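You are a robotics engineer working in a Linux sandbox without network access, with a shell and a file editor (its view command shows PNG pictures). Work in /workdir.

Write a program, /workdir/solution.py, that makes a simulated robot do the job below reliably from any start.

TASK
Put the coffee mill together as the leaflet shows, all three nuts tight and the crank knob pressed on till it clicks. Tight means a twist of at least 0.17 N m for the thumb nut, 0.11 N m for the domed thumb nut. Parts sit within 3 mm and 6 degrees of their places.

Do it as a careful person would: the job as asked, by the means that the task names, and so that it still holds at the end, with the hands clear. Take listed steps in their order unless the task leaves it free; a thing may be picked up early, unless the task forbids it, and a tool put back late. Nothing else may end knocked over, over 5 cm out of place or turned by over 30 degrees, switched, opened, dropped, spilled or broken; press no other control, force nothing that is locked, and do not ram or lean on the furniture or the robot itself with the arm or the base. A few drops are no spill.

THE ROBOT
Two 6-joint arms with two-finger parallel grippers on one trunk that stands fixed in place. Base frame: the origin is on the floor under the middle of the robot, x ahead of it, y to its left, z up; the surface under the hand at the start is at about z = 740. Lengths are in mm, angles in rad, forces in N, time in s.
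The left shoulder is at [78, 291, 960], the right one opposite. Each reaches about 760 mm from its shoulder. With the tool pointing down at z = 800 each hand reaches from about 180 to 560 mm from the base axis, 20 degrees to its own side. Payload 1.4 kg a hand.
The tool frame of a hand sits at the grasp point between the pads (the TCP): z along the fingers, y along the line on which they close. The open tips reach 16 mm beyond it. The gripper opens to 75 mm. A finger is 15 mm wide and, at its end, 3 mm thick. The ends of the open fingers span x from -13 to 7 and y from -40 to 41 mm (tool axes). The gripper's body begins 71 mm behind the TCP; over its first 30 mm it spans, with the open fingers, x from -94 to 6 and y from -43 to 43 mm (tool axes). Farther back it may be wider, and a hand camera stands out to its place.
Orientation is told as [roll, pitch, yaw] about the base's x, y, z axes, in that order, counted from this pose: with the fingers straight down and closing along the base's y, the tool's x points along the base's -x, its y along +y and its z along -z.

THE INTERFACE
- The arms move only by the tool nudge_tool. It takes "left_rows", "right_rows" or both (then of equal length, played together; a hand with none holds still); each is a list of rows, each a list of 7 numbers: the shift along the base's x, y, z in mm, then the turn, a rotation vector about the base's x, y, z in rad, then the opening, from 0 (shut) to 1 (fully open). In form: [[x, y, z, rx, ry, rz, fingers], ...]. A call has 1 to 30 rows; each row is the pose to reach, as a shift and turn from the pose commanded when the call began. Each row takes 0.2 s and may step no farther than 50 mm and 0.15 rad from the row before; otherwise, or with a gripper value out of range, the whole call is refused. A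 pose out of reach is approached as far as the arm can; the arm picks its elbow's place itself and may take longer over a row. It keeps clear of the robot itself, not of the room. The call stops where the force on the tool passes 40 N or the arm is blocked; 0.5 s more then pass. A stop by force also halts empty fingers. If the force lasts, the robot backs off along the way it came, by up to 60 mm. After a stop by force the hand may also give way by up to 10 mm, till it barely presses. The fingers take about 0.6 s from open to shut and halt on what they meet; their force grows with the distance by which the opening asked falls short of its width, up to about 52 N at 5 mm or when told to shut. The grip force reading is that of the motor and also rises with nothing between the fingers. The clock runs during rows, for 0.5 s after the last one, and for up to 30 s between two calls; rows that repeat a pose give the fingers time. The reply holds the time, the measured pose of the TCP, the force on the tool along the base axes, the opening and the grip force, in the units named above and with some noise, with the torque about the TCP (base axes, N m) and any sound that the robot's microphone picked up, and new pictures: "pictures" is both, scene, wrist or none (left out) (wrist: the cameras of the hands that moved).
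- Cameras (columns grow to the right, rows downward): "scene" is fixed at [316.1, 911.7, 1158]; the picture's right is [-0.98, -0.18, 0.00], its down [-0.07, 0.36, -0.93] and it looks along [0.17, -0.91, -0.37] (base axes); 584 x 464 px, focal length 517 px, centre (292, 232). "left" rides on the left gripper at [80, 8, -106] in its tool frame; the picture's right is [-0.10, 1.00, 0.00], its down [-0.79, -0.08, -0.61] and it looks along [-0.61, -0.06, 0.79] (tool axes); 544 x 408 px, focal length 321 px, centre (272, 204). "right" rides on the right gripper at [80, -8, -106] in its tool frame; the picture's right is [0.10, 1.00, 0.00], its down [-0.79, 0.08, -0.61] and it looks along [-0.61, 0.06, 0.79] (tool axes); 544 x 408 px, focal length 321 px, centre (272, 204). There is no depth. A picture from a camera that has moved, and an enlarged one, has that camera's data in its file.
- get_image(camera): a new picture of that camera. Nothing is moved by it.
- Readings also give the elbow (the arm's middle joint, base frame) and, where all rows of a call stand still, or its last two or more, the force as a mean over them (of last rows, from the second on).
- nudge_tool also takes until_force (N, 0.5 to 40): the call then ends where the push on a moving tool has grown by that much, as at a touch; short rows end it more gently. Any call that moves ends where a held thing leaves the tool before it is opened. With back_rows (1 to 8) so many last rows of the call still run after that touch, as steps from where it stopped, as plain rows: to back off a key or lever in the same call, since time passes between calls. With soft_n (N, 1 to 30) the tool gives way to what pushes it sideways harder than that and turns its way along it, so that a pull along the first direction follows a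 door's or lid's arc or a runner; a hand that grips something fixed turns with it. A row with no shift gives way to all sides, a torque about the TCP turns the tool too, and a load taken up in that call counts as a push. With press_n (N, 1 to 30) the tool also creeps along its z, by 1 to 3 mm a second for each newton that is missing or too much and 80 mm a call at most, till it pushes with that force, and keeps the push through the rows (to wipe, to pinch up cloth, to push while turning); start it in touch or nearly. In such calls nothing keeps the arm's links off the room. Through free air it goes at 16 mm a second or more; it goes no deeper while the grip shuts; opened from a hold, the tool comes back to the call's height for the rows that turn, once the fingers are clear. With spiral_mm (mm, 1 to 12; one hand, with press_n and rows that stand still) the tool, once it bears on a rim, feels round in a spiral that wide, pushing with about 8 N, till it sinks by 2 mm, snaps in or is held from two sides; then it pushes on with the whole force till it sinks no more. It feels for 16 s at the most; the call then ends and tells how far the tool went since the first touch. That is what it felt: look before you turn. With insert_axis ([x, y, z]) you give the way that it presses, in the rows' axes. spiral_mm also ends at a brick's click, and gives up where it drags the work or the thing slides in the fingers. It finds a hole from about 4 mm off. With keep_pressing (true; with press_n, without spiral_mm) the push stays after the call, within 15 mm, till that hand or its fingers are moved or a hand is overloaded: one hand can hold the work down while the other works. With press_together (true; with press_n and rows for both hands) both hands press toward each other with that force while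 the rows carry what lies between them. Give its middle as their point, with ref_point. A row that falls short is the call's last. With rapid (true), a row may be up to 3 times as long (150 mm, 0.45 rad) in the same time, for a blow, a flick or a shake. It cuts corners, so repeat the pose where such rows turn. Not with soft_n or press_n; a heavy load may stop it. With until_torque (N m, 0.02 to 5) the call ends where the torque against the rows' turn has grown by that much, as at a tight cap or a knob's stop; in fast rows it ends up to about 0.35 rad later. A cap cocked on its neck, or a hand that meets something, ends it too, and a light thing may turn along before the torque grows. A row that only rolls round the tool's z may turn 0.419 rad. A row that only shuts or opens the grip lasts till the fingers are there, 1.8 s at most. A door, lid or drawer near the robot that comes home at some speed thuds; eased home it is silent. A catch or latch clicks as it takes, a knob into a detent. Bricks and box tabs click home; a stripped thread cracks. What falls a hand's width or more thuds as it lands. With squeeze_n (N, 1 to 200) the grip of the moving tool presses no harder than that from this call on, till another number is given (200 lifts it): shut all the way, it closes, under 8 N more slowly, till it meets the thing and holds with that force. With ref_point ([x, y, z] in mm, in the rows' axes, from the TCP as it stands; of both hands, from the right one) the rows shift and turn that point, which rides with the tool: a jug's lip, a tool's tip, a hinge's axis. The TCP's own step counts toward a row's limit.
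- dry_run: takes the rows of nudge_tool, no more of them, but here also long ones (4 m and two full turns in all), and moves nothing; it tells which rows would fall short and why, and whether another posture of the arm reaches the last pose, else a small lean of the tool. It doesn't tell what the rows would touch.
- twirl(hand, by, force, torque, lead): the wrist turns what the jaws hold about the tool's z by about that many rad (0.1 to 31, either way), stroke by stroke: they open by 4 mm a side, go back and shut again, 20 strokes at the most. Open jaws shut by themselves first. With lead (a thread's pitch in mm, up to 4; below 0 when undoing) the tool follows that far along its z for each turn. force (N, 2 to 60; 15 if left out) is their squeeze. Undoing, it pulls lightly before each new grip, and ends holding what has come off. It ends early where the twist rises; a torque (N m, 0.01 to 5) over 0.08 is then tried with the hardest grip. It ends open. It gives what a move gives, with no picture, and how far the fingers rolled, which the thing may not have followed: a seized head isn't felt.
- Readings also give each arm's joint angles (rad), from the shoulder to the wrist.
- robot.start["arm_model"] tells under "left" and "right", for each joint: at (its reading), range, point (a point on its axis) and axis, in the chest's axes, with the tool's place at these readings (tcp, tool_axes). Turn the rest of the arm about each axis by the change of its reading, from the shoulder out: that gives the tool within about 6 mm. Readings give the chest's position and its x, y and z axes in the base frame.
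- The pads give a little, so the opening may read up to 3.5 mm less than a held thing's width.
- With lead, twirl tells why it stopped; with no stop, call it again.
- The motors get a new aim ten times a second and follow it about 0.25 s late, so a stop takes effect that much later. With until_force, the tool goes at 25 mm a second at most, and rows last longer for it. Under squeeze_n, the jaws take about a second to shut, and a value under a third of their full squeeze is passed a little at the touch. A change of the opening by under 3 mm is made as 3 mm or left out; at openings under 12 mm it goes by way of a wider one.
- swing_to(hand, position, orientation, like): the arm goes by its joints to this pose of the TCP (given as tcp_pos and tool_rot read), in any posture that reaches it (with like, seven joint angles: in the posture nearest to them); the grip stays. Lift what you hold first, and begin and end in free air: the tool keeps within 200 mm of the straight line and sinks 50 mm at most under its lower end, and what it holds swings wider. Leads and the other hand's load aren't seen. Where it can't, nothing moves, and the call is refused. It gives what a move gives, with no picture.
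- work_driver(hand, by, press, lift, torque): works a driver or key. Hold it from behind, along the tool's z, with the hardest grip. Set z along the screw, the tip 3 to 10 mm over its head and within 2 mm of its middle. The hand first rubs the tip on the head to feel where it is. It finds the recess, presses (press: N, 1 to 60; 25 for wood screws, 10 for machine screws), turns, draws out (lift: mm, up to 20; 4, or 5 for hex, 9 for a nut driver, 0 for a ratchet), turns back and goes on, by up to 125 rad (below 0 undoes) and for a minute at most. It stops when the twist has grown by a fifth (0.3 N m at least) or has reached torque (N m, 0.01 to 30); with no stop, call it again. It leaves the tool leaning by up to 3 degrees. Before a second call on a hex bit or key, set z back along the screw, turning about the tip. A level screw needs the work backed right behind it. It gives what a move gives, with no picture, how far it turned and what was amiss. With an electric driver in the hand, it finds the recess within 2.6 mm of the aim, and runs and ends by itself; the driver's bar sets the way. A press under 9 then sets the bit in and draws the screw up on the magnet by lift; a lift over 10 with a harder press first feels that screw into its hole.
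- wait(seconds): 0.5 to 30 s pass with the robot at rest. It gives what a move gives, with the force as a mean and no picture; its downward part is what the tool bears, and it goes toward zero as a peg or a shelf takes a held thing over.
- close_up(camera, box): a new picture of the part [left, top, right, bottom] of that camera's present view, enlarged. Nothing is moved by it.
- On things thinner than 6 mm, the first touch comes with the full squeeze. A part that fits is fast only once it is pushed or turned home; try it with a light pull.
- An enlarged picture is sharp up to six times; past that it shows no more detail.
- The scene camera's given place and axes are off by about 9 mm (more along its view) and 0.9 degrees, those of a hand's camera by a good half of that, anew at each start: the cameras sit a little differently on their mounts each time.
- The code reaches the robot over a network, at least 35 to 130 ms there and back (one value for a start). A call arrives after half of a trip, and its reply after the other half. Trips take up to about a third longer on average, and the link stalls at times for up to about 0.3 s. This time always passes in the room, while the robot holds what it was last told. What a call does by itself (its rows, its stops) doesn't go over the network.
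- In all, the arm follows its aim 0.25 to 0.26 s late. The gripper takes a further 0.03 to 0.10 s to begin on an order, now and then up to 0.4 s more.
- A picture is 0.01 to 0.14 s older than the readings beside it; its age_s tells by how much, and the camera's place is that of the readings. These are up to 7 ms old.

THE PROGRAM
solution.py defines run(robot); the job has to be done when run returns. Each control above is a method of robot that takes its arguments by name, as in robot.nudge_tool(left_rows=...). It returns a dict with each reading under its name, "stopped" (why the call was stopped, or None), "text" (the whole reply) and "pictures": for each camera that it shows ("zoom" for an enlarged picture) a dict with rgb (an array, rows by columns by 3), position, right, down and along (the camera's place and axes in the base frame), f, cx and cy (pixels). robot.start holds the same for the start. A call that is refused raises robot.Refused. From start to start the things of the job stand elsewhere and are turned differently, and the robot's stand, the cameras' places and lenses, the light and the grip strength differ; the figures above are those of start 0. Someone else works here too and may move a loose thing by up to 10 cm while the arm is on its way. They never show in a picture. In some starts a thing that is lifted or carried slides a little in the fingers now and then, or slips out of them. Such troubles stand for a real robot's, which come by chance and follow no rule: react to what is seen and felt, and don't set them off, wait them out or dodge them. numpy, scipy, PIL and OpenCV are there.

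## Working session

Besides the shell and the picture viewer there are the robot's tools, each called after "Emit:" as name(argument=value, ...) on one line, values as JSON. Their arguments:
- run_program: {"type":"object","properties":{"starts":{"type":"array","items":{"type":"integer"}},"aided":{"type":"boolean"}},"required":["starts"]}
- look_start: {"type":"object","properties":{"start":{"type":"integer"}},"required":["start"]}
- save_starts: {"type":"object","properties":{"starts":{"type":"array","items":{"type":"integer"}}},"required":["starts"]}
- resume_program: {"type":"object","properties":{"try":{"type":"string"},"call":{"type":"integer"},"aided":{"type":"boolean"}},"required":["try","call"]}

Start 0 reads:
time_s: 0.0
left_tcp_pos: [289.3, 168.9, 1018.2]
left_tool_rot: [0.007, -0.007, -0.01]
left_contact_force: [-0.3, 0.3, -0.8]
left_wrist_torque: [0.01, 0.0, 0.01]
left_opening: 74.9
left_grasp_force: 0.1
left_joint angles: [0.454, 0.126, 0.0, 1.539, 1.473, 1.581, 0.443]
left_elbow: [108.0, 276.9, 1221.9]
right_tcp_pos: [273.2, -445.5, 991.9]
right_tool_rot: [-0.003, 0.011, -0.012]
right_contact_force: [-0.8, -0.2, -0.6]
right_wrist_torque: [-0.02, 0.0, 0.03]
right_opening: 74.9
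right_grasp_force: 0.0
right_joint angles: [-0.511, 0.096, 0.0, 1.681, 1.374, 1.578, -0.501]
right_elbow: [98.9, -322.0, 1222.9]
chest position: [-0.0, 0.0, 960.1]
chest axes: [[1.0, 0.0, 0.0], [0.0, 1.0, 0.0], [0.0, 0.0, 1.0]]
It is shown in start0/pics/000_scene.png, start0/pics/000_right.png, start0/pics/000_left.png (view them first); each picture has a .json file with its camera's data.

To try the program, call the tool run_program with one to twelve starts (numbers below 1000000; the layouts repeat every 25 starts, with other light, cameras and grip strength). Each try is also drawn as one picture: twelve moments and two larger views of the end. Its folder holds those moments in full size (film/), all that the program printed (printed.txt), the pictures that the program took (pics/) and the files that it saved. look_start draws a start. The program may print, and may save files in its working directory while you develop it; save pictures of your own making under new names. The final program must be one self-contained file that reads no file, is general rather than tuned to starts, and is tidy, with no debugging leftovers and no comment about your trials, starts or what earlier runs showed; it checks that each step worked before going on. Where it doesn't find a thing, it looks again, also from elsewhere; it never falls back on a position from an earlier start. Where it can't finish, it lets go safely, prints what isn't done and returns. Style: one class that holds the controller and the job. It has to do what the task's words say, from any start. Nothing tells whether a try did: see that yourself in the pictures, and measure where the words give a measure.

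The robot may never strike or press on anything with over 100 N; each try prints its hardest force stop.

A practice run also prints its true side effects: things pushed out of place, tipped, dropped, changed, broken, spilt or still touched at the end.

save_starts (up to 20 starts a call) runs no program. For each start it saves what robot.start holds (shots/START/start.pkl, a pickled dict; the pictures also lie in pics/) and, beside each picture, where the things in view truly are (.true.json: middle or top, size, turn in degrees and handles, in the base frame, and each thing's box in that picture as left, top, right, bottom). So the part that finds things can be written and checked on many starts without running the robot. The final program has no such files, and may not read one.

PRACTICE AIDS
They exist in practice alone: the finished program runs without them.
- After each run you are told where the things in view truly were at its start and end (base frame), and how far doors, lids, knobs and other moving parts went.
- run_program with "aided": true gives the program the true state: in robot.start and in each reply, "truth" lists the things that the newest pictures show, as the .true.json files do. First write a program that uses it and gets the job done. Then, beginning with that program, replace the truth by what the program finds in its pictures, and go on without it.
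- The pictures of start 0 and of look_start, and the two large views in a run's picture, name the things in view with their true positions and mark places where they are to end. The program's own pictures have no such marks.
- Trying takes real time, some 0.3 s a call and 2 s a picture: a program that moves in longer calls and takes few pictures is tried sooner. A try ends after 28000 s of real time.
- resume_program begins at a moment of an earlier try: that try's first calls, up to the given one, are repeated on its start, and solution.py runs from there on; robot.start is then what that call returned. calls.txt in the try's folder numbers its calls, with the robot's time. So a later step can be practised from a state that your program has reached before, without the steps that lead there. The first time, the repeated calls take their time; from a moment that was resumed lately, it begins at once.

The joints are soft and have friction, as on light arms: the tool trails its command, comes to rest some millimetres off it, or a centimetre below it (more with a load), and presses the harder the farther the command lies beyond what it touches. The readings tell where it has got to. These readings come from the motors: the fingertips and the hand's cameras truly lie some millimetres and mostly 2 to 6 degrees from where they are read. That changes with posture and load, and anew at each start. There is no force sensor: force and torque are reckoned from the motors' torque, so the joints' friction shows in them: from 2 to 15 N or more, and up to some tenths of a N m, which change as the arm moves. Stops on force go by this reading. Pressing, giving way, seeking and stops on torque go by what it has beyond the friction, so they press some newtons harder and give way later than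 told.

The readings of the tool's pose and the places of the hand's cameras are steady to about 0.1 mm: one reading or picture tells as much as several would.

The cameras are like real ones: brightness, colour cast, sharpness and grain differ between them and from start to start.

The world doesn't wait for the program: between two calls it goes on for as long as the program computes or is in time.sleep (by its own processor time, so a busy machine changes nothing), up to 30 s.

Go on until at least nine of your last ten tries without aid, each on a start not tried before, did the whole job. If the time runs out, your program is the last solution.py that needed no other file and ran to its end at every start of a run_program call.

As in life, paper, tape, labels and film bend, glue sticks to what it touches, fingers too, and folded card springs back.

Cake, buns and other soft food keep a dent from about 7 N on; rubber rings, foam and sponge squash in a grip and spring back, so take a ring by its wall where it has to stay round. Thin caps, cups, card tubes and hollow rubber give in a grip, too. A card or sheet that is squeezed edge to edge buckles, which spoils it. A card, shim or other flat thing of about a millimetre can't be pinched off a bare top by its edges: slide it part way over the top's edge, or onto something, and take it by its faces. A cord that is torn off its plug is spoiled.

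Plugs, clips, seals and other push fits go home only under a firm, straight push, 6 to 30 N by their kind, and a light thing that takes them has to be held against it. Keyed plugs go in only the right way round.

```bash
cd /workdir; ls -laR . | head -50; cat start0/pics/*.json; nproc; free -g; python3 -c "import cv2, scipy, numpy; print(cv2.__version__, scipy.__version__, numpy.__version__)"
```

```text
.:
total 16
drwxr-xr-x  4 agent agent 4096 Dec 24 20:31 .
drwxr-xr-x 22 root  root  4096 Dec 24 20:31 ..
drwxr-xr-x  2 agent agent 4096 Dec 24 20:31 pics
drwxr-xr-x  3 agent agent 4096 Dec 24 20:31 start0

./pics:
total 8
drwxr-xr-x 2 agent agent 4096 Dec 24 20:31 .
drwxr-xr-x 4 agent agent 4096 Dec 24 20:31 ..

./start0:
total 12
drwxr-xr-x 3 agent agent 4096 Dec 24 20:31 .
drwxr-xr-x 4 agent agent 4096 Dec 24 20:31 ..
drwxr-xr-x 2 agent agent 4096 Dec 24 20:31 pics

./start0/pics:
total 1000
drwxr-xr-x 2 agent agent   4096 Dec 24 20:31 .
drwxr-xr-x 3 agent agent   4096 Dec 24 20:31 ..
-rw-r--r-- 1 agent agent    195 Jan  1  1970 000_left.json
-rw-r--r-- 1 agent agent 359529 Jan  1  1970 000_left.png
-rw-r--r-- 1 agent agent    196 Jan  1  1970 000_right.json
-rw-r--r-- 1 agent agent 277036 Jan  1  1970 000_right.png
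-rw-r--r-- 1 agent agent    194 Jan  1  1970 000_scene.json
-rw-r--r-- 1 agent agent 362730 Jan  1  1970 000_scene.png
{"position": [208.7, 176.2, 1124.2], "right": [0.108, 0.9941, 0.0069], "down": [0.7812, -0.0892, 0.6178], "along": [0.6147, -0.0613, -0.7863], "f": 321.1, "cx": 272.0, "cy": 204.0, "age_s": 0.04}{"position": [194.1, -452.4, 1098.6], "right": [-0.0856, 0.9963, -0.0029], "down": [0.7937, 0.07, 0.6043], "along": [0.6022, 0.0494, -0.7968], "f": 321.1, "cx": 272.0, "cy": 204.0, "age_s": 0.024}{"position": [316.1, 911.7, 1158.0], "right": [-0.9835, -0.181, 0.0], "down": [-0.0665, 0.3615, -0.93], "along": [0.1684, -0.9146, -0.3676], "f": 517.0, "cx": 292.0, "cy": 232.0, "age_s": 0.022}2
               total        used        free      shared  buff/cache   available
Mem:               3           0           3           0           0           3
Swap:              0           0           0
4.12.0 1.16.1 2.3.5
```

View /workdir/start0/pics/000_scene.png

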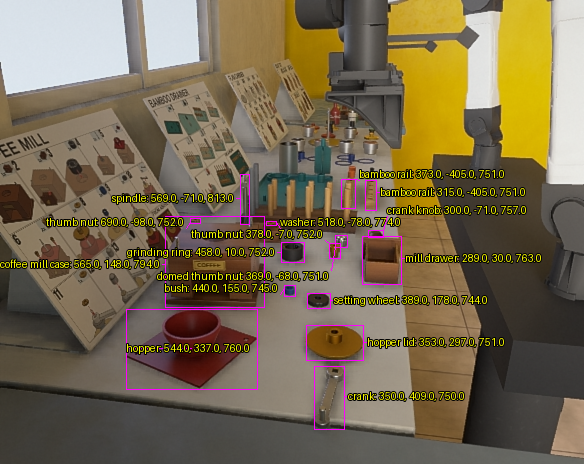

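View /workdir/start0/pics/000_right.png

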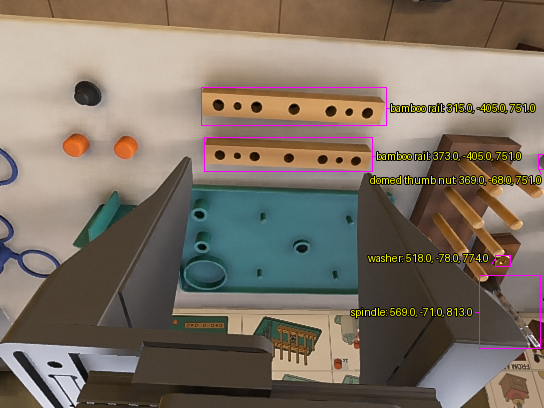

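View /workdir/start0/pics/000_left.png

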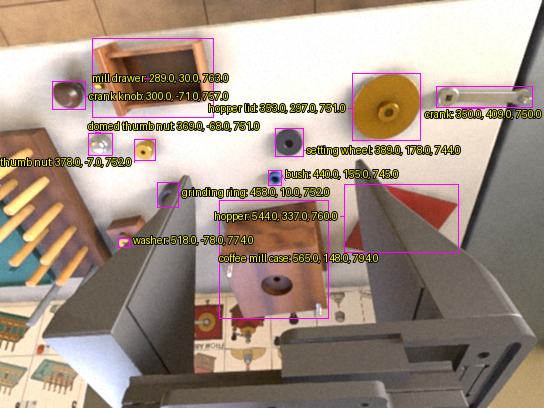

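Emit:
save_starts(starts=[0,1,2,3,4,5,6,7,8,9,10,11])

```text
shots/0: start.pkl, pics/000_scene.true.json, pics/000_right.true.json, pics/000_left.true.json
shots/1: start.pkl, pics/000_scene.true.json, pics/000_right.true.json, pics/000_left.true.json
shots/2: start.pkl, pics/000_scene.true.json, pics/000_right.true.json, pics/000_left.true.json
shots/3: start.pkl, pics/000_scene.true.json, pics/000_right.true.json, pics/000_left.true.json
shots/4: start.pkl, pics/000_scene.true.json, pics/000_right.true.json, pics/000_left.true.json
shots/5: start.pkl, pics/000_scene.true.json, pics/000_right.true.json, pics/000_left.true.json
shots/6: start.pkl, pics/000_scene.true.json, pics/000_right.true.json, pics/000_left.true.json
shots/7: start.pkl, pics/000_scene.true.json, pics/000_right.true.json, pics/000_left.true.json
shots/8: start.pkl, pics/000_scene.true.json, pics/000_right.true.json, pics/000_left.true.json
shots/9: start.pkl, pics/000_scene.true.json, pics/000_right.true.json, pics/000_left.true.json
shots/10: start.pkl, pics/000_scene.true.json, pics/000_right.true.json, pics/000_left.true.json
shots/11: start.pkl, pics/000_scene.true.json, pics/000_right.true.json, pics/000_left.true.json
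```

Emit:
look_start(start=1)

```text
time_s: 0.0
left_tcp_pos: [308.7, 121.4, 996.8]
left_tool_rot: [-0.01, -0.002, -0.014]
left_contact_force: [0.0, 0.5, -0.9]
left_wrist_torque: [-0.01, 0.01, 0.0]
left_opening: 75.0
left_grasp_force: 0.1
left_joint angles: [0.546, 0.271, 0.0, 1.45, 1.414, 1.562, 0.532]
left_elbow: [136.9, 253.0, 1213.9]
right_tcp_pos: [305.6, -133.5, 995.2]
right_tool_rot: [-0.004, -0.002, 0.014]
right_contact_force: [-0.5, 0.0, 1.0]
right_wrist_torque: [0.01, -0.04, 0.02]
right_opening: 75.0
right_grasp_force: 0.1
right_joint angles: [0.525, 0.239, 0.0, 1.496, 1.407, 1.574, 0.513]
right_elbow: [131.0, -259.1, 1217.0]
chest position: [-0.0, -0.1, 959.9]
chest axes: [[1.0, 0.0004, 0.0], [-0.0004, 1.0, 0.0], [0.0, 0.0, 1.0]]
pictures: runs/002_start1/pics/000_scene.png, runs/002_start1/pics/000_right.png, runs/002_start1/pics/000_left.png
```

```bash
cd /workdir; ls -R shots/0 runs; cat shots/0/pics/000_scene.true.json; echo; python3 -c "
import pickle
d=pickle.load(open('shots/0/start.pkl','rb'))
for k,v in d.items():
    if k=='pictures':
        for c,p in v.items(): print(c,{a:(b if a!='rgb' else b.shape) for a,b in p.items()})
    else: print(k,':',v)
"
```

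```text
runs:
002_start1

runs/002_start1:
pics

runs/002_start1/pics:
000_left.json
000_left.png
000_right.json
000_right.png
000_scene.json
000_scene.png

shots/0:
pics
start.pkl

shots/0/pics:
000_left.json
000_left.png
000_left.true.json
000_right.json
000_right.png
000_right.true.json
000_scene.json
000_scene.png
000_scene.true.json
{"time_s": 0.0, "things": [{"name": "coffee mill case", "centre": [565.0, 148.0, 794.0], "size": [146.0, 146.0, 108.0], "yaw": -173.0, "tilt": 0, "foot_top_z": [740.0, 848.0], "box": [165, 216, 264, 307]}, {"name": "mill drawer", "centre": [289.0, 30.0, 763.0], "size": [70.0, 124.0, 46.0], "yaw": 0.0, "tilt": 0, "foot_top_z": [740.0, 786.0], "box": [362, 236, 401, 284]}, {"name": "grinding ring", "centre": [458.0, 10.0, 752.0], "size": [44.0, 44.0, 24.0], "yaw": 143.0, "tilt": 0, "foot_top_z": [740.0, 764.0], "box": [281, 242, 304, 262]}, {"name": "spindle", "centre": [569.0, -71.0, 813.0], "size": [27.0, 27.0, 130.0], "yaw": -82.0, "tilt": 0, "foot_top_z": [748.0, 878.0], "box": [240, 174, 249, 224]}, {"name": "hopper", "centre": [544.0, 337.0, 760.0], "size": [126.0, 126.0, 40.0], "yaw": 159.0, "tilt": 0, "foot_top_z": [740.0, 780.0], "box": [126, 309, 257, 389]}, {"name": "hopper lid", "centre": [353.0, 297.0, 751.0], "size": [80.0, 80.0, 22.0], "yaw": 176.0, "tilt": 0, "foot_top_z": [740.0, 762.0], "box": [306, 325, 363, 360]}, {"name": "bush", "centre": [440.0, 155.0, 745.0], "size": [18.0, 18.0, 10.0], "yaw": -73.0, "tilt": 0, "foot_top_z": [740.0, 750.0], "box": [284, 285, 295, 296]}, {"name": "setting wheel", "centre": [389.0, 178.0, 744.0], "size": [36.0, 36.0, 8.0], "yaw": 92.0, "tilt": 0, "foot_top_z": [740.0, 748.0], "box": [307, 293, 330, 308]}, {"name": "crank", "centre": [350.0, 409.0, 750.0], "size": [105.0, 22.0, 21.0],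 "yaw": 85.0, "tilt": 0, "foot_top_z": [740.0, 761.0], "box": [314, 366, 344, 429]}, {"name": "washer", "centre": [518.0, -78.0, 774.0], "size": [20.0, 20.0, 3.0], "yaw": -82.0, "tilt": 0, "foot_top_z": [773.0, 776.0], "box": [266, 221, 276, 225]}, {"name": "thumb nut", "centre": [378.0, -7.0, 752.0], "size": [22.0, 22.0, 24.0], "yaw": 32.0, "tilt": 0, "foot_top_z": [740.0, 764.0], "box": [329, 243, 340, 258]}, {"name": "thumb nut", "centre": [690.0, -98.0, 752.0], "size": [22.0, 22.0, 24.0], "yaw": -8.0, "tilt": 0, "foot_top_z": [740.0, 764.0], "box": [190, 218, 200, 223]}, {"name": "domed thumb nut", "centre": [369.0, -68.0, 751.0], "size": [24.0, 24.0, 23.0], "yaw": -6.0, "tilt": 0, "foot_top_z": [740.0, 763.0], "box": [335, 235, 347, 247]}, {"name": "crank knob", "centre": [300.0, -71.0, 757.0], "size": [30.0, 30.0, 34.0], "yaw": 166.0, "tilt": 0, "foot_top_z": [740.0, 773.0], "box": [368, 230, 383, 237]}, {"name": "bamboo rail", "centre": [315.0, -405.0, 751.0], "size": [194.0, 24.0, 22.0], "yaw": -90.0, "tilt": 0, "foot_top_z": [740.0, 762.0], "box": [365, 180, 376, 210]}, {"name": "bamboo rail", "centre": [373.0, -405.0, 751.0], "size": [194.0, 24.0, 22.0], "yaw": -90.0, "tilt": 0, "foot_top_z": [740.0, 762.0], "box": [341, 179, 355, 208]}]}
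stopped : None
text : time_s: 0.0
left_tcp_pos: [289.3, 168.9, 1018.2]
left_tool_rot: [0.007, -0.007, -0.01]
left_contact_force: [-0.3, 0.3, -0.8]
left_wrist_torque: [0.01, 0.0, 0.01]
left_opening: 74.9
left_grasp_force: 0.1
left_joint angles: [0.454, 0.126, 0.0, 1.539, 1.473, 1.581, 0.443]
left_elbow: [108.0, 276.9, 1221.9]
right_tcp_pos: [273.2, -445.5, 991.9]
right_tool_rot: [-0.003, 0.011, -0.012]
right_contact_force: [-0.8, -0.2, -0.6]
right_wrist_torque: [-0.02, 0.0, 0.03]
right_opening: 74.9
right_grasp_force: 0.0
right_joint angles: [-0.511, 0.096, 0.0, 1.681, 1.374, 1.578, -0.501]
right_elbow: [98.9, -322.0, 1222.9]
chest position: [-0.0, 0.0, 960.1]
chest axes: [[1.0, 0.0, 0.0], [0.0, 1.0, 0.0], [0.0, 0.0, 1.0]]
time_s : 0.0
left_tcp_pos : [289.3, 168.9, 1018.2]
left_tool_rot : [0.007, -0.007, -0.01]
left_contact_force : [-0.3, 0.3, -0.8]
left_wrist_torque : [0.01, 0.0, 0.01]
left_opening : 74.9
left_grasp_force : 0.1
left_joint angles : [0.454, 0.126, 0.0, 1.539, 1.473, 1.581, 0.443]
left_elbow : [108.0, 276.9, 1221.9]
right_tcp_pos : [273.2, -445.5, 991.9]
right_tool_rot : [-0.003, 0.011, -0.012]
right_contact_force : [-0.8, -0.2, -0.6]
right_wrist_torque : [-0.02, 0.0, 0.03]
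right_opening : 74.9
right_grasp_force : 0.0
right_joint angles : [-0.511, 0.096, 0.0, 1.681, 1.374, 1.578, -0.501]
right_elbow : [98.9, -322.0, 1222.9]
chest position : [-0.0, 0.0, 960.1]
chest axes : [[1.0, 0.0, 0.0], [0.0, 1.0, 0.0], [0.0, 0.0, 1.0]]
scene {'position': array([ 316.1,  911.7, 1158. ]), 'right': array([-0.9835, -0.181 ,  0.    ]), 'down': array([-0.0665,  0.3615, -0.93  ]), 'along': array([ 0.1684, -0.9146, -0.3676]), 'f': 517.0, 'cx': 292.0, 'cy': 232.0, 'age_s': 0.022, 'rgb': (464, 584, 3)}
right {'position': array([ 194.1, -452.4, 1098.6]), 'right': array([-0.0856,  0.9963, -0.0029]), 'down': array([0.7937, 0.07  , 0.6043]), 'along': array([ 0.6022,  0.0494, -0.7968]), 'f': 321.1, 'cx': 272.0, 'cy': 204.0, 'age_s': 0.024, 'rgb': (408, 544, 3)}
left {'position': array([ 208.7,  176.2, 1124.2]), 'right': array([0.108 , 0.9941, 0.0069]), 'down': array([ 0.7812, -0.0892,  0.6178]), 'along': array([ 0.6147, -0.0613, -0.7863]), 'f': 321.1, 'cx': 272.0, 'cy': 204.0, 'age_s': 0.04, 'rgb': (408, 544, 3)}
arm_model : {'left': {'at': [0.45431, 0.12479, 0.0, 1.53903, 1.47376, 1.58074, 0.44401], 'range': [[-2.58309, 3.01942], [-1.53589, 2.05949], [0.0, 0.0], [0.03491, 3.05433], [-1.53589, 1.53589], [0.03491, 3.10669], [-2.05949, 2.05949]], 'point': [[60.0, 300.0, -40.9], [78.0, 291.2, 0.0], [78.0, 291.2, 0.0], [107.5, 276.8, 261.9], [331.7, 167.3, 298.9], [367.5, 149.8, 225.0], [332.3, 167.4, 189.6]], 'axis': [[0.0, 0.0, -1.0], [0.4389, 0.8986, 0.0], [0.0, 0.0, 0.0], [0.4389, 0.8986, 0.0], [0.4389, 0.8986, 0.0], [0.8986, -0.4389, 0.0038], [-0.0078, -0.0073, 0.9999]], 'slides': [False, False, False, False, False, False, False], 'tcp': [289.3, 168.8, 58.3], 'tool_axes': [[-0.9999, 0.0104, -0.0078], [0.0103, 0.9999, 0.0074], [0.0078, 0.0073, -0.9999]]}, 'right': {'at':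 [-0.51191, 0.09547, 0.0, 1.67988, 1.37305, 1.5783, -0.50004], 'range': [[-2.58309, 3.01942], [-1.53589, 2.05949], [0.0, 0.0], [0.03491, 3.05433], [-1.53589, 1.53589], [0.03491, 3.10669], [-2.05949, 2.05949]], 'point': [[60.0, -300.0, -40.9], [77.4, -309.8, 0.0], [77.4, -309.8, 0.0], [99.4, -322.1, 262.8], [319.2, -445.6, 271.8], [353.1, -464.7, 197.5], [318.4, -445.5, 162.5]], 'axis': [[0.0, 0.0, 1.0], [0.4898, 0.8718, 0.0], [0.0, 0.0, 0.0], [0.4898, 0.8718, 0.0], [0.4898, 0.8718, 0.0], [-0.8718, 0.4898, 0.007], [-0.0098, -0.0032, -0.9999]], 'slides': [False, False, False, False, False, False, False], 'tcp': [273.1, -445.4, 31.9], 'tool_axes': [[-0.9999, 0.0118, 0.0097], [0.0118, 0.9999, -0.0033], [-0.0098, -0.0032, -0.9999]]}}
```

View /workdir/runs/002_start1/pics/000_scene.png

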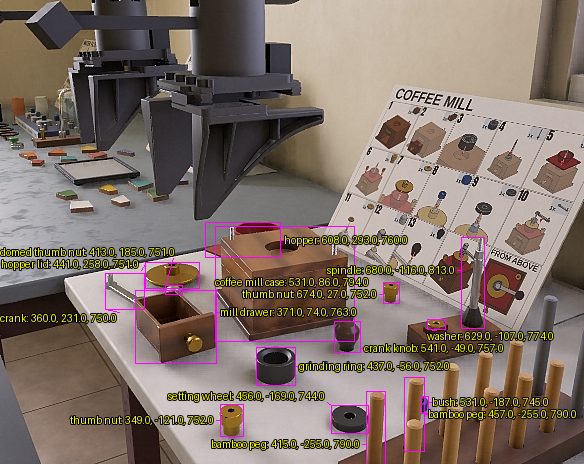

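View /workdir/runs/002_start1/pics/000_left.png

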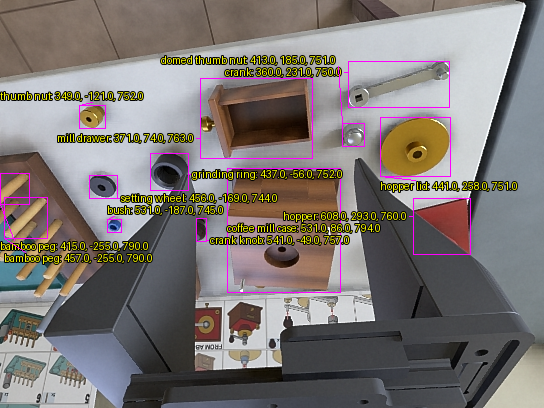

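Emit:
save_starts(starts=[12,13,14,15,16,17,18,19,20,21,22,23,24])

```text
shots/12: start.pkl, pics/000_scene.true.json, pics/000_right.true.json, pics/000_left.true.json
shots/13: start.pkl, pics/000_scene.true.json, pics/000_right.true.json, pics/000_left.true.json
shots/14: start.pkl, pics/000_scene.true.json, pics/000_right.true.json, pics/000_left.true.json
shots/15: start.pkl, pics/000_scene.true.json, pics/000_right.true.json, pics/000_left.true.json
shots/16: start.pkl, pics/000_scene.true.json, pics/000_right.true.json, pics/000_left.true.json
shots/17: start.pkl, pics/000_scene.true.json, pics/000_right.true.json, pics/000_left.true.json
shots/18: start.pkl, pics/000_scene.true.json, pics/000_right.true.json, pics/000_left.true.json
shots/19: start.pkl, pics/000_scene.true.json, pics/000_right.true.json, pics/000_left.true.json
shots/20: start.pkl, pics/000_scene.true.json, pics/000_right.true.json, pics/000_left.true.json
shots/21: start.pkl, pics/000_scene.true.json, pics/000_right.true.json, pics/000_left.true.json
shots/22: start.pkl, pics/000_scene.true.json, pics/000_right.true.json, pics/000_left.true.json
shots/23: start.pkl, pics/000_scene.true.json, pics/000_right.true.json, pics/000_left.true.json
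shots/24: start.pkl, pics/000_scene.true.json, pics/000_right.true.json, pics/000_left.true.json
```

```bash
cd /workdir; mkdir -p tools viz; cat > tools/mont.py <<'E'
import sys, cv2, numpy as np
def mont(files, out, cols=3, scale=1.0, label=True):
    ims=[]
    for f in files:
        im=cv2.imread(f) if isinstance(f,str) else f.copy()
        if scale!=1: im=cv2.resize(im,None,fx=scale,fy=scale,interpolation=cv2.INTER_AREA if scale<1 else cv2.INTER_CUBIC)
        if label and isinstance(f,str): cv2.putText(im,'/'.join(f.split('/')[-3:]),(4,14),0,0.45,(0,255,0),1)
        ims.append(im)
    h=max(i.shape[0] for i in ims); w=max(i.shape[1] for i in ims)
    rows=(len(ims)+cols-1)//cols
    M=np.zeros((rows*h,cols*w,3),np.uint8)
    for k,i in enumerate(ims):
        r,c=divmod(k,cols); M[r*h:r*h+i.shape[0],c*w:c*w+i.shape[1]]=i
    cv2.imwrite(out,M)
if __name__=='__main__':
    mont(sys.argv[4:],sys.argv[1],int(sys.argv[2]),float(sys.argv[3]))
E
python3 tools/mont.py viz/m1.png 3 1 shots/{2,3,4,5,6,7,8,9,10}/pics/000_scene.png
```

```text
(no output)
```

View /workdir/viz/m1.png

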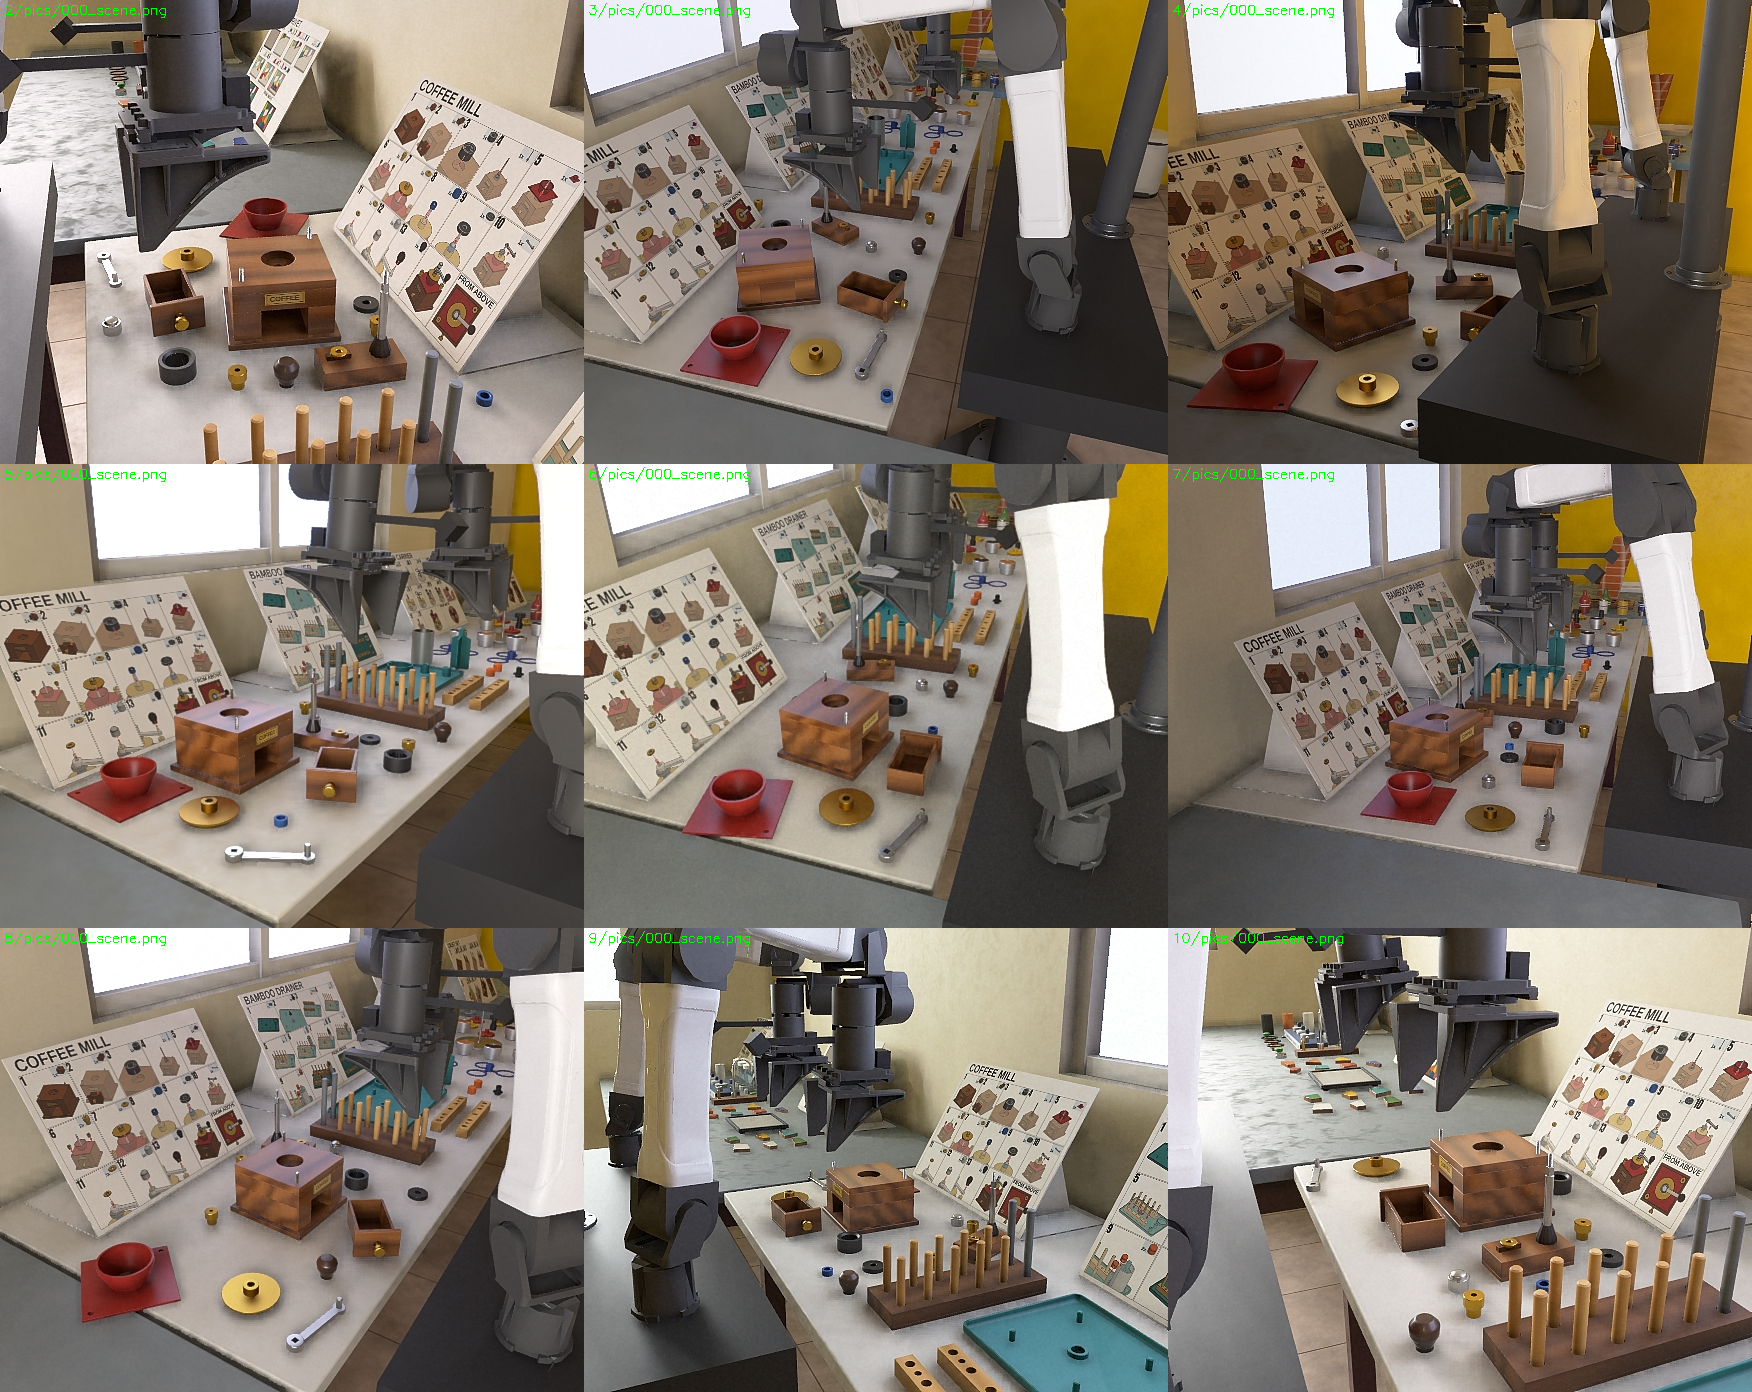

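```bash
cd /workdir; cat > tools/tab.py <<'E'
import json,pickle,glob
short={'coffee mill case':'case','mill drawer':'drw','grinding ring':'ring','spindle':'spin','hopper':'hop','hopper lid':'lid','bush':'bush','setting wheel':'whl','crank':'crk','washer':'wsh','thumb nut':'nut','domed thumb nut':'dome','crank knob':'knob'}
def truth(s):
    T={}
    for c in ('scene','left','right'):
        for t in json.load(open(f'/workdir/shots/{s}/pics/000_{c}.true.json'))['things']:
            T[(t['name'],tuple(t['centre']))]=t
    return list(T.values())
if __name__=='__main__':
  for s in range(25):
    d=pickle.load(open(f'shots/{s}/start.pkl','rb'))
    T=truth(s)
    am=d['arm_model']
    print(s,'L',d['left_tcp_pos'],'R',d['right_tcp_pos'],'chest',d['chest position'],'sh',am['left']['point'][0],am['right']['point'][0],'cam',d['pictures']['scene']['position'],'z0',T[0]['foot_top_z'][0])
    print('    ',' '.join(f"{short[t['name']]}({t['centre'][0]:.0f},{t['centre'][1]:.0f},{t['yaw']:.0f})" for t in sorted(T,key=lambda t:t['name']) if t['name'] in short))
E
python3 tools/tab.py
```

```text
0 L [289.3, 168.9, 1018.2] R [273.2, -445.5, 991.9] chest [-0.0, 0.0, 960.1] sh [60.0, 300.0, -40.9] [60.0, -300.0, -40.9] cam [ 316.1  911.7 1158. ] z0 740.0
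     bush(440,155,-73) case(565,148,-173) crk(350,409,85) knob(300,-71,166) dome(369,-68,-6) ring(458,10,143) hop(544,337,159) lid(353,297,176) drw(289,30,0) whl(389,178,92) spin(569,-71,-82) nut(378,-7,32) nut(690,-98,-8) wsh(518,-78,-82)
1 L [308.7, 121.4, 996.8] R [305.6, -133.5, 995.2] chest [-0.0, -0.1, 959.9] sh [60.0, 300.0, -40.9] [60.0, -300.0, -40.9] cam [ 119.5 -584.3 1128.3] z0 740.0
     bush(531,-187,178) case(531,86,81) crk(360,231,101) knob(541,-49,37) dome(413,185,0) ring(437,-56,104) hop(608,293,-166) lid(441,258,89) drw(371,74,1) whl(456,-169,76) spin(680,-116,-100) nut(349,-121,128) nut(674,27,58) wsh(629,-107,-100)
2 L [315.2, 117.4, 995.6] R [276.6, -186.1, 1016.4] chest [0.1, 0.0, 960.1] sh [60.0, 300.0, -40.9] [60.0, -300.0, -40.9] cam [ 260.5 -696.3 1226.3] z0 740.0
     bush(633,-200,1) case(456,35,-8) crk(238,225,-81) knob(427,-107,-125) dome(235,59,-153) ring(307,-54,-30) hop(510,316,-123) lid(358,220,-2) drw(317,74,5) whl(581,22,-69) spin(541,-114,-94) nut(371,-96,5) nut(569,-45,47) wsh(490,-110,-94)
3 L [336.3, 255.3, 995.5] R [296.4, -401.7, 990.8] chest [-0.1, -0.0, 960.1] sh [60.0, 300.0, -40.9] [60.0, -300.0, -40.9] cam [ 138.6  884.  1290.9] z0 740.0
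     bush(263,396,161) case(530,188,26) crk(306,323,-95) knob(300,0,52) dome(397,18,-33) ring(610,7,34) hop(514,369,2) lid(388,354,-91) drw(338,198,-102) whl(319,101,164) spin(516,-33,-114) nut(301,-136,-146) nut(714,-86,36) wsh(468,-11,-114)
4 L [250.1, 104.5, 1023.5] R [306.1, -132.1, 995.3] chest [-0.1, 0.0, 960.0] sh [60.0, 300.0, -40.9] [60.0, -300.0, -40.9] cam [ -83.2  893.2 1180.9] z0 740.0
     case(455,105,155) crk(201,299,-131) knob(438,-44,147) dome(574,-193,-174) ring(213,-110,-44) hop(463,317,109) lid(317,279,-83) drw(233,53,173) whl(285,182,-36) spin(362,-66,-64) nut(520,-61,19) nut(307,122,123) wsh(315,-89,-64)
5 L [331.8, 214.0, 994.1] R [266.1, -57.0, 994.3] chest [-0.1, -0.2, 960.2] sh [60.0, 300.0, -40.9] [60.0, -300.0, -40.9] cam [  14.4  820.8 1115.3] z0 740.0
     bush(408,294,-22) case(576,189,-91) crk(370,366,-147) knob(353,-106,56) dome(579,-41,-151) ring(365,46,22) hop(637,348,-3) lid(499,331,-81) drw(408,165,-155) whl(454,-29,-161) spin(527,42,-87) nut(376,-16,-8) nut(634,-88,157) wsh(475,39,-87)
6 L [267.0, 57.0, 995.9] R [300.7, -255.3, 994.0] chest [0.0, -0.0, 959.9] sh [60.0, 300.0, -40.9] [60.0, -300.0, -40.9] cam [ 118.7  744.3 1255.3] z0 740.0
     bush(280,-45,-95) case(424,48,-99) crk(255,224,-108) knob(279,-188,19) dome(340,-201,164) ring(364,-97,-122) hop(499,235,103) lid(350,195,-172) drw(282,70,1) whl(549,-71,52) spin(481,-217,-74) nut(251,-290,-105) nut(452,-69,134) wsh(431,-231,-74)
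7 L [310.0, 118.8, 996.0] R [308.3, -122.0, 995.7] chest [0.1, -0.0, 960.0] sh [60.0, 300.0, -40.9] [60.0, -300.0, -40.9] cam [ 105.6 1111.7 1243. ] z0 740.0
     bush(393,-46,-121) case(510,56,-103) crk(261,264,-86) knob(397,-112,-3) dome(387,133,-134) ring(323,-171,58) hop(495,234,92) lid(351,254,-144) drw(308,51,3) whl(380,7,180) spin(535,-157,-77) nut(258,-157,174) nut(479,-88,8) wsh(484,-169,-77)
8 L [257.8, 89.8, 995.1] R [310.6, -117.7, 994.7] chest [-0.0, -0.0, 959.8] sh [60.0, 300.0, -40.9] [60.0, -300.0, -40.9] cam [  54.5  769.3 1255.9] z0 740.0
     case(479,80,-94) crk(296,301,-101) knob(336,206,160) dome(515,-152,15) ring(416,-49,-160) hop(563,370,52) lid(400,300,-177) drw(318,94,-144) whl(306,-75,10) spin(610,-76,-78) nut(559,193,-34) nut(633,14,1) wsh(559,-87,-78)
9 L [296.1, 150.9, 994.6] R [291.4, -159.2, 993.8] chest [0.0, -0.1, 960.0] sh [60.0, 300.0, -40.9] [60.0, -300.0, -40.9] cam [   9.7 -949.  1189.9] z0 740.0
     bush(321,-74,145) case(480,124,-91) crk(461,365,95) knob(331,-143,97) dome(618,21,-75) ring(390,2,-173) hop(578,280,2) lid(366,281,-109) drw(336,138,3) whl(395,-88,-99) spin(615,-95,-68) nut(484,-127,-135) nut(620,-29,-36) wsh(567,-114,-68)
10 L [292.5, 156.2, 996.1] R [304.2, -137.1, 994.2] chest [-0.0, 0.1, 960.0] sh [60.0, 300.0, -40.9] [60.0, -300.0, -40.9] cam [ 135.8 -638.3 1125.8] z0 740.0
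     bush(449,-116,105) case(491,124,-91) crk(274,318,75) knob(293,-160,27) dome(364,-74,25) ring(614,131,173) hop(584,277,-88) lid(378,323,6) drw(362,89,177) whl(555,-86,-132) spin(487,-54,-88) nut(358,-128,101) nut(559,-22,136) wsh(435,-56,-88)
11 L [303.3, 139.8, 995.6] R [310.9, -118.7, 994.6] chest [0.1, -0.0, 959.8] sh [60.0, 300.0, -40.9] [60.0, -300.0, -40.9] cam [ 185.1  771.9 1193.1] z0 740.0
     bush(556,23,-17) case(429,78,-91) crk(253,250,-72) knob(577,-96,59) dome(552,91,29) ring(322,-50,-121) hop(521,248,73) lid(364,225,-142) drw(263,79,-1) whl(371,-189,132) spin(491,-157,-70) nut(524,-42,131) nut(256,-38,-168) wsh(443,-175,-70)
12 L [289.7, 166.2, 994.5] R [311.7, -116.9, 995.0] chest [-0.0, -0.1, 960.1] sh [60.0, 300.0, -40.9] [60.0, -300.0, -40.9] cam [ 165.3  754.1 1414.6] z0 740.0
     bush(411,-48,-63) case(368,153,-92) crk(210,349,133) knob(396,8,-94) dome(520,195,-66) ring(497,40,4) hop(463,310,-93) lid(313,361,85) drw(215,182,-20) whl(242,-16,65) spin(523,-52,-96) nut(326,-104,-32) nut(484,94,14) wsh(472,-47,-96)
13 L [304.1, 138.2, 995.3] R [305.8, -127.6, 995.6] chest [-0.0, -0.0, 960.2] sh [60.0, 300.0, -40.9] [60.0, -300.0, -40.9] cam [ 170.  -644.1 1079.9] z0 740.0
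     bush(269,-47,103) case(395,188,-5) crk(200,371,-82) knob(207,-144,-101) dome(434,-34,60) ring(439,34,56) hop(472,382,-4) lid(290,334,-3) drw(219,123,32) whl(380,-105,-116) spin(505,-137,-96) nut(288,-4,-45) nut(377,29,-87) wsh(454,-132,-96)
14 L [283.2, 428.8, 991.3] R [325.9, -220.6, 994.4] chest [-0.1, -0.0, 960.1] sh [60.0, 300.0, -40.9] [60.0, -300.0, -40.9] cam [  -5.2 -764.8 1106.2] z0 740.0
     bush(264,-75,-175) case(423,63,-89) crk(242,180,-102) knob(414,-102,27) dome(633,-231,-29) ring(320,-153,-42) hop(515,312,111) lid(355,221,-71) drw(265,35,-173) whl(544,27,0) spin(584,-134,-87) nut(407,-196,-57) nut(587,188,-77) wsh(532,-137,-87)
15 L [280.1, 181.0, 1032.0] R [263.6, -65.4, 994.2] chest [-0.1, -0.0, 959.9] sh [60.0, 300.0, -40.9] [60.0, -300.0, -40.9] cam [ 124.3 -509.4 1149.6] z0 740.0
     bush(563,85,85) case(403,215,-95) crk(233,494,94) knob(478,75,-169) dome(227,63,-16) ring(530,189,108) hop(543,479,-166) lid(304,375,-161) drw(371,45,80) whl(254,221,-103) spin(540,-4,-69) nut(572,265,134) nut(287,130,139) wsh(492,-23,-69)
16 L [312.9, 115.6, 997.0] R [259.9, -463.7, 993.6] chest [-0.1, 0.1, 960.0] sh [60.0, 300.0, -40.9] [60.0, -300.0, -40.9] cam [1.0000e+00 7.1660e+02 1.2601e+03] z0 740.0
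     bush(336,136,176) case(491,34,111) crk(246,207,-71) knob(340,-148,97) dome(321,-2,-81) ring(330,81,108) hop(519,295,-49) lid(342,240,-114) drw(244,48,-7) whl(459,-203,-93) spin(517,-126,-100) nut(586,-96,7) nut(571,-184,-110) wsh(466,-116,-100)
17 L [254.6, 92.2, 997.3] R [266.4, -456.9, 991.0] chest [0.1, 0.2, 960.1] sh [60.0, 300.0, -40.9] [60.0, -300.0, -40.9] cam [ 217.4  766.6 1290.5] z0 740.0
     bush(274,158,30) case(446,89,5) crk(250,261,-94) knob(447,-150,30) dome(376,-169,-71) ring(522,-149,-98) hop(509,284,-69) lid(358,290,117) drw(290,0,24) whl(568,50,102) spin(517,-51,-85) nut(582,-59,29) nut(387,-39,117)
18 L [271.0, 28.5, 997.0] R [312.3, -240.7, 995.0] chest [0.2, 0.3, 960.0] sh [60.0, 300.0, -40.9] [60.0, -300.0, -40.9] cam [ 193.5 -721.5 1169.8] z0 740.0
     bush(530,-136,-99) case(503,21,166) crk(438,210,-89) knob(278,-243,-118) dome(598,-127,59) ring(413,-118,-114) hop(551,200,-91) lid(348,188,63) drw(314,4,-7) whl(347,-242,-39) spin(517,-219,-83) nut(352,-104,-103) nut(338,-167,-173) wsh(465,-226,-83)
19 L [259.0, 91.9, 994.8] R [288.0, -167.3, 994.7] chest [-0.3, -0.0, 959.9] sh [60.0, 300.0, -40.9] [60.0, -300.0, -40.9] cam [ 139.7 -758.5 1118. ] z0 740.0
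     bush(409,-29,-48) case(490,95,168) crk(276,315,10) knob(253,-276,-20) dome(451,-199,124) ring(311,13,105) hop(491,263,1) lid(308,233,-91) drw(286,106,86) whl(334,-138,159) spin(541,-127,-99) nut(550,-44,36) nut(454,-61,-30) wsh(489,-120,-99)
20 L [263.1, 74.8, 996.2] R [282.6, -177.5, 993.4] chest [-0.0, 0.1, 959.8] sh [60.0, 300.0, -40.9] [60.0, -300.0, -40.9] cam [ 168.2 -757.1 1217.1] z0 740.0
     bush(215,-156,-168) case(385,65,-90) crk(240,263,89) knob(206,-207,108) dome(203,-109,128) ring(284,-79,-26) hop(477,266,1) lid(323,215,-23) drw(229,68,-170) whl(328,-186,-161) spin(452,-96,-107) nut(503,-195,-96) nut(489,107,-102) wsh(403,-80,-107)
21 L [297.6, 156.2, 994.6] R [259.5, -78.2, 994.6] chest [0.0, -0.2, 960.1] sh [60.0, 300.0, -40.9] [60.0, -300.0, -40.9] cam [ 268.   962.1 1145.5] z0 740.0
     bush(321,59,-94) case(485,165,-90) crk(294,312,100) knob(431,-68,-16) dome(395,50,73) ring(612,108,-59) hop(554,359,-45) lid(397,366,-68) drw(326,191,84) whl(385,-6,80) spin(591,-65,-70) nut(291,4,106) nut(597,167,6) wsh(542,-83,-70)
22 L [249.1, 113.2, 1019.8] R [262.9, -64.9, 996.0] chest [-0.2, -0.1, 960.0] sh [60.0, 300.0, -40.9] [60.0, -300.0, -40.9] cam [  31.2  941.3 1188.9] z0 740.0
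     bush(404,-90,124) case(466,155,-15) crk(305,435,-119) knob(235,-55,-116) dome(487,10,-14) ring(308,136,-112) hop(477,338,-80) lid(312,312,-91) drw(200,316,-170) whl(221,43,-62) spin(404,2,-99) nut(554,-120,-169) wsh(353,10,-99)
23 L [319.4, 230.0, 994.2] R [267.7, -46.1, 994.4] chest [0.0, 0.1, 960.0] sh [60.0, 300.0, -40.9] [60.0, -300.0, -40.9] cam [ 160.4 -566.2 1207.1] z0 740.0
     bush(216,375,147) case(421,172,-95) crk(264,383,-84) knob(245,63,75) dome(273,134,-163) ring(351,11,37) hop(514,387,-47) lid(352,394,113) drw(285,230,-5) whl(579,254,-12) spin(566,-36,-108) nut(492,62,-127) nut(421,51,-158) wsh(517,-20,-108)
24 L [311.1, 115.3, 995.2] R [322.4, -227.2, 994.3] chest [0.0, 0.2, 960.0] sh [60.0, 300.0, -40.9] [60.0, -300.0, -40.9] cam [ -70.9  745.2 1225.6] z0 740.0
     bush(335,-50,-14) case(435,65,-90) crk(254,220,-44) knob(285,125,172) dome(578,-196,129) ring(463,-102,-102) hop(524,281,-145) lid(367,210,-173) drw(566,65,-169) whl(326,63,174) spin(583,-129,-88) nut(326,-129,-115) nut(399,-95,-89) wsh(531,-130,-88)
```

```bash
cd /workdir; cat > solution.py <<'E'
import numpy as np
def run(robot):
    print(robot.start.keys())
    boxes=[[320,80,584,330],[370,90,470,180],[450,95,550,185],[484,100,584,200],[340,140,440,225],[420,150,520,240],[484,165,584,255],[325,195,425,280],[400,215,500,305],[460,230,560,330],
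      [200,210,360,345],[125,280,235,370],[400,230,510,360],[235,335,315,400],[200,390,265,445],[315,390,385,445],[100,250,215,320],[320,310,410,360]]
    for b in boxes:
        r=robot.close_up(camera='scene',box=b)
    print(r.keys(), r['text'])
    print({k:(v if k!='rgb' else v.shape) for k,v in r['pictures']['zoom'].items()})
    for b in [[190,70,330,170],[340,50,460,120],[370,110,460,185],[140,140,200,200],[80,165,135,240],[70,95,115,135],[330,115,375,155],[220,175,350,300]]:
        r=robot.close_up(camera='left',box=b)
    print({k:(v if k!='rgb' else v.shape) for k,v in r['pictures']['zoom'].items()})
E
```

```text
(no output)
```

Emit:
run_program(starts=[1], aided=true)

```text
start 1: the program ran to its end; ended at 3 s after 26 calls; force stops 0; side effects: none; picture: runs/004_start1/film.png
truly, at the start (base frame, mm): coffee mill case middle [531.0, 86.0, 794.0], turned 81.0 degrees; mill drawer middle [371.0, 74.0, 763.0], turned 1.0 degrees; grinding ring middle [437.0, -56.0, 752.0], turned 104.0 degrees; spindle middle [680.0, -116.0, 813.0], turned -100.0 degrees; hopper middle [608.0, 293.0, 760.0], turned -166.0 degrees; hopper lid middle [441.0, 258.0, 751.0], turned 89.0 degrees; bush middle [531.0, -187.0, 745.0], turned 178.0 degrees; setting wheel middle [456.0, -169.0, 744.0], turned 76.0 degrees; crank middle [360.0, 231.0, 750.0], turned 101.0 degrees; washer middle [629.0, -107.0, 774.0], turned -100.0 degrees; thumb nut middle [349.0, -121.0, 752.0], turned 128.0 degrees; thumb nut middle [674.0, 27.0, 752.0], turned 58.0 degrees; domed thumb nut middle [413.0, 185.0, 751.0], turned 0.0 degrees; crank knob middle [541.0, -49.0, 757.0], turned 37.0 degrees; bamboo peg middle [415.0, -255.0, 790.0], turned -90.0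 degrees; bamboo peg middle [457.0, -255.0, 790.0], turned -90.0 degrees
truly, at the end (base frame, mm): coffee mill case middle [531.0, 86.0, 794.0], turned 81.0 degrees; mill drawer middle [371.0, 74.0, 763.0], turned 1.0 degrees; grinding ring middle [437.0, -56.0, 752.0], turned 104.0 degrees; spindle middle [680.0, -116.0, 813.0], turned -100.0 degrees; hopper middle [608.0, 293.0, 760.0], turned -166.0 degrees; hopper lid middle [441.0, 258.0, 751.0], turned 89.0 degrees; bush middle [531.0, -187.0, 745.0], turned 178.0 degrees; setting wheel middle [456.0, -169.0, 744.0], turned 76.0 degrees; crank middle [360.0, 231.0, 750.0], turned 101.0 degrees; washer middle [629.0, -107.0, 774.0], turned -100.0 degrees; thumb nut middle [349.0, -121.0, 752.0], turned 128.0 degrees; thumb nut middle [674.0, 27.0, 752.0], turned 58.0 degrees; domed thumb nut middle [413.0, 185.0, 751.0], turned 0.0 degrees; crank knob middle [541.0, -49.0, 757.0], turned 37.0 degrees; bamboo peg middle [415.0, -255.0, 790.0], turned -90.0 degrees; bamboo peg middle [457.0, -255.0, 790.0], turned -90.0 degrees
dict_keys(['stopped', 'text', 'time_s', 'left_tcp_pos', 'left_tool_rot', 'left_contact_force', 'left_wrist_torque', 'left_opening', 'left_grasp_force', 'left_joint angles', 'left_elbow', 'right_tcp_pos', 'right_tool_rot', 'right_contact_force', 'right_wrist_torque', 'right_opening', 'right_grasp_force', 'right_joint angles', 'right_elbow', 'chest position', 'chest axes', 'truth', 'pictures', 'arm_model'])
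dict_keys(['stopped', 'text', '6.49 times; it has an f, cx and cy of its own', 'truth', 'pictures']) 6.49 times; it has an f, cx and cy of its own
{'position': array([ 119.5, -584.3, 1128.3]), 'right': array([ 0.8504, -0.5262,  0.    ]), 'down': array([-0.1816, -0.2934, -0.9386]), 'along': array([ 0.4939,  0.7981, -0.345 ]), 'f': 4129.0, 'cx': -181.7, 'cy': -436.4, 'age_s': 0.104, 'rgb': (464, 584, 3)}
{'position': array([ 229.6,  131.6, 1103.1]), 'right': array([ 0.1134,  0.9935, -0.0105]), 'down': array([ 0.7855, -0.0832,  0.6133]), 'along': array([ 0.6084, -0.0779, -0.7898]), 'f': 1048.2, 'cx': 229.6, 'cy': 94.7, 'age_s': 0.104, 'rgb': (408, 544, 3)}
```

```bash
cd /workdir; ls runs/004_start1 runs/004_start1/pics | head -70; cd runs/004_start1/pics; python3 /workdir/tools/mont.py /workdir/viz/m1.png 3 1 $(ls *zoom*.png | sed -n 2,10p)
```

```text
runs/004_start1:
calls.txt
film
film.png
pics
printed.txt
solution.py

runs/004_start1/pics:
000_left.json
000_left.png
000_right.json
000_right.png
000_scene.json
000_scene.png
001_zoom.json
001_zoom.png
002_zoom.json
002_zoom.png
003_zoom.json
003_zoom.png
004_zoom.json
004_zoom.png
005_zoom.json
005_zoom.png
006_zoom.json
006_zoom.png
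007_zoom.json
007_zoom.png
008_zoom.json
008_zoom.png
009_zoom.json
009_zoom.png
010_zoom.json
010_zoom.png
011_zoom.json
011_zoom.png
012_zoom.json
012_zoom.png
013_zoom.json
013_zoom.png
014_zoom.json
014_zoom.png
015_zoom.json
015_zoom.png
016_zoom.json
016_zoom.png
017_zoom.json
017_zoom.png
018_zoom.json
018_zoom.png
019_zoom.json
019_zoom.png
020_zoom.json
020_zoom.png
021_zoom.json
021_zoom.png
022_zoom.json
022_zoom.png
023_zoom.json
023_zoom.png
024_zoom.json
024_zoom.png
025_zoom.json
025_zoom.png
026_zoom.json
026_zoom.png
```

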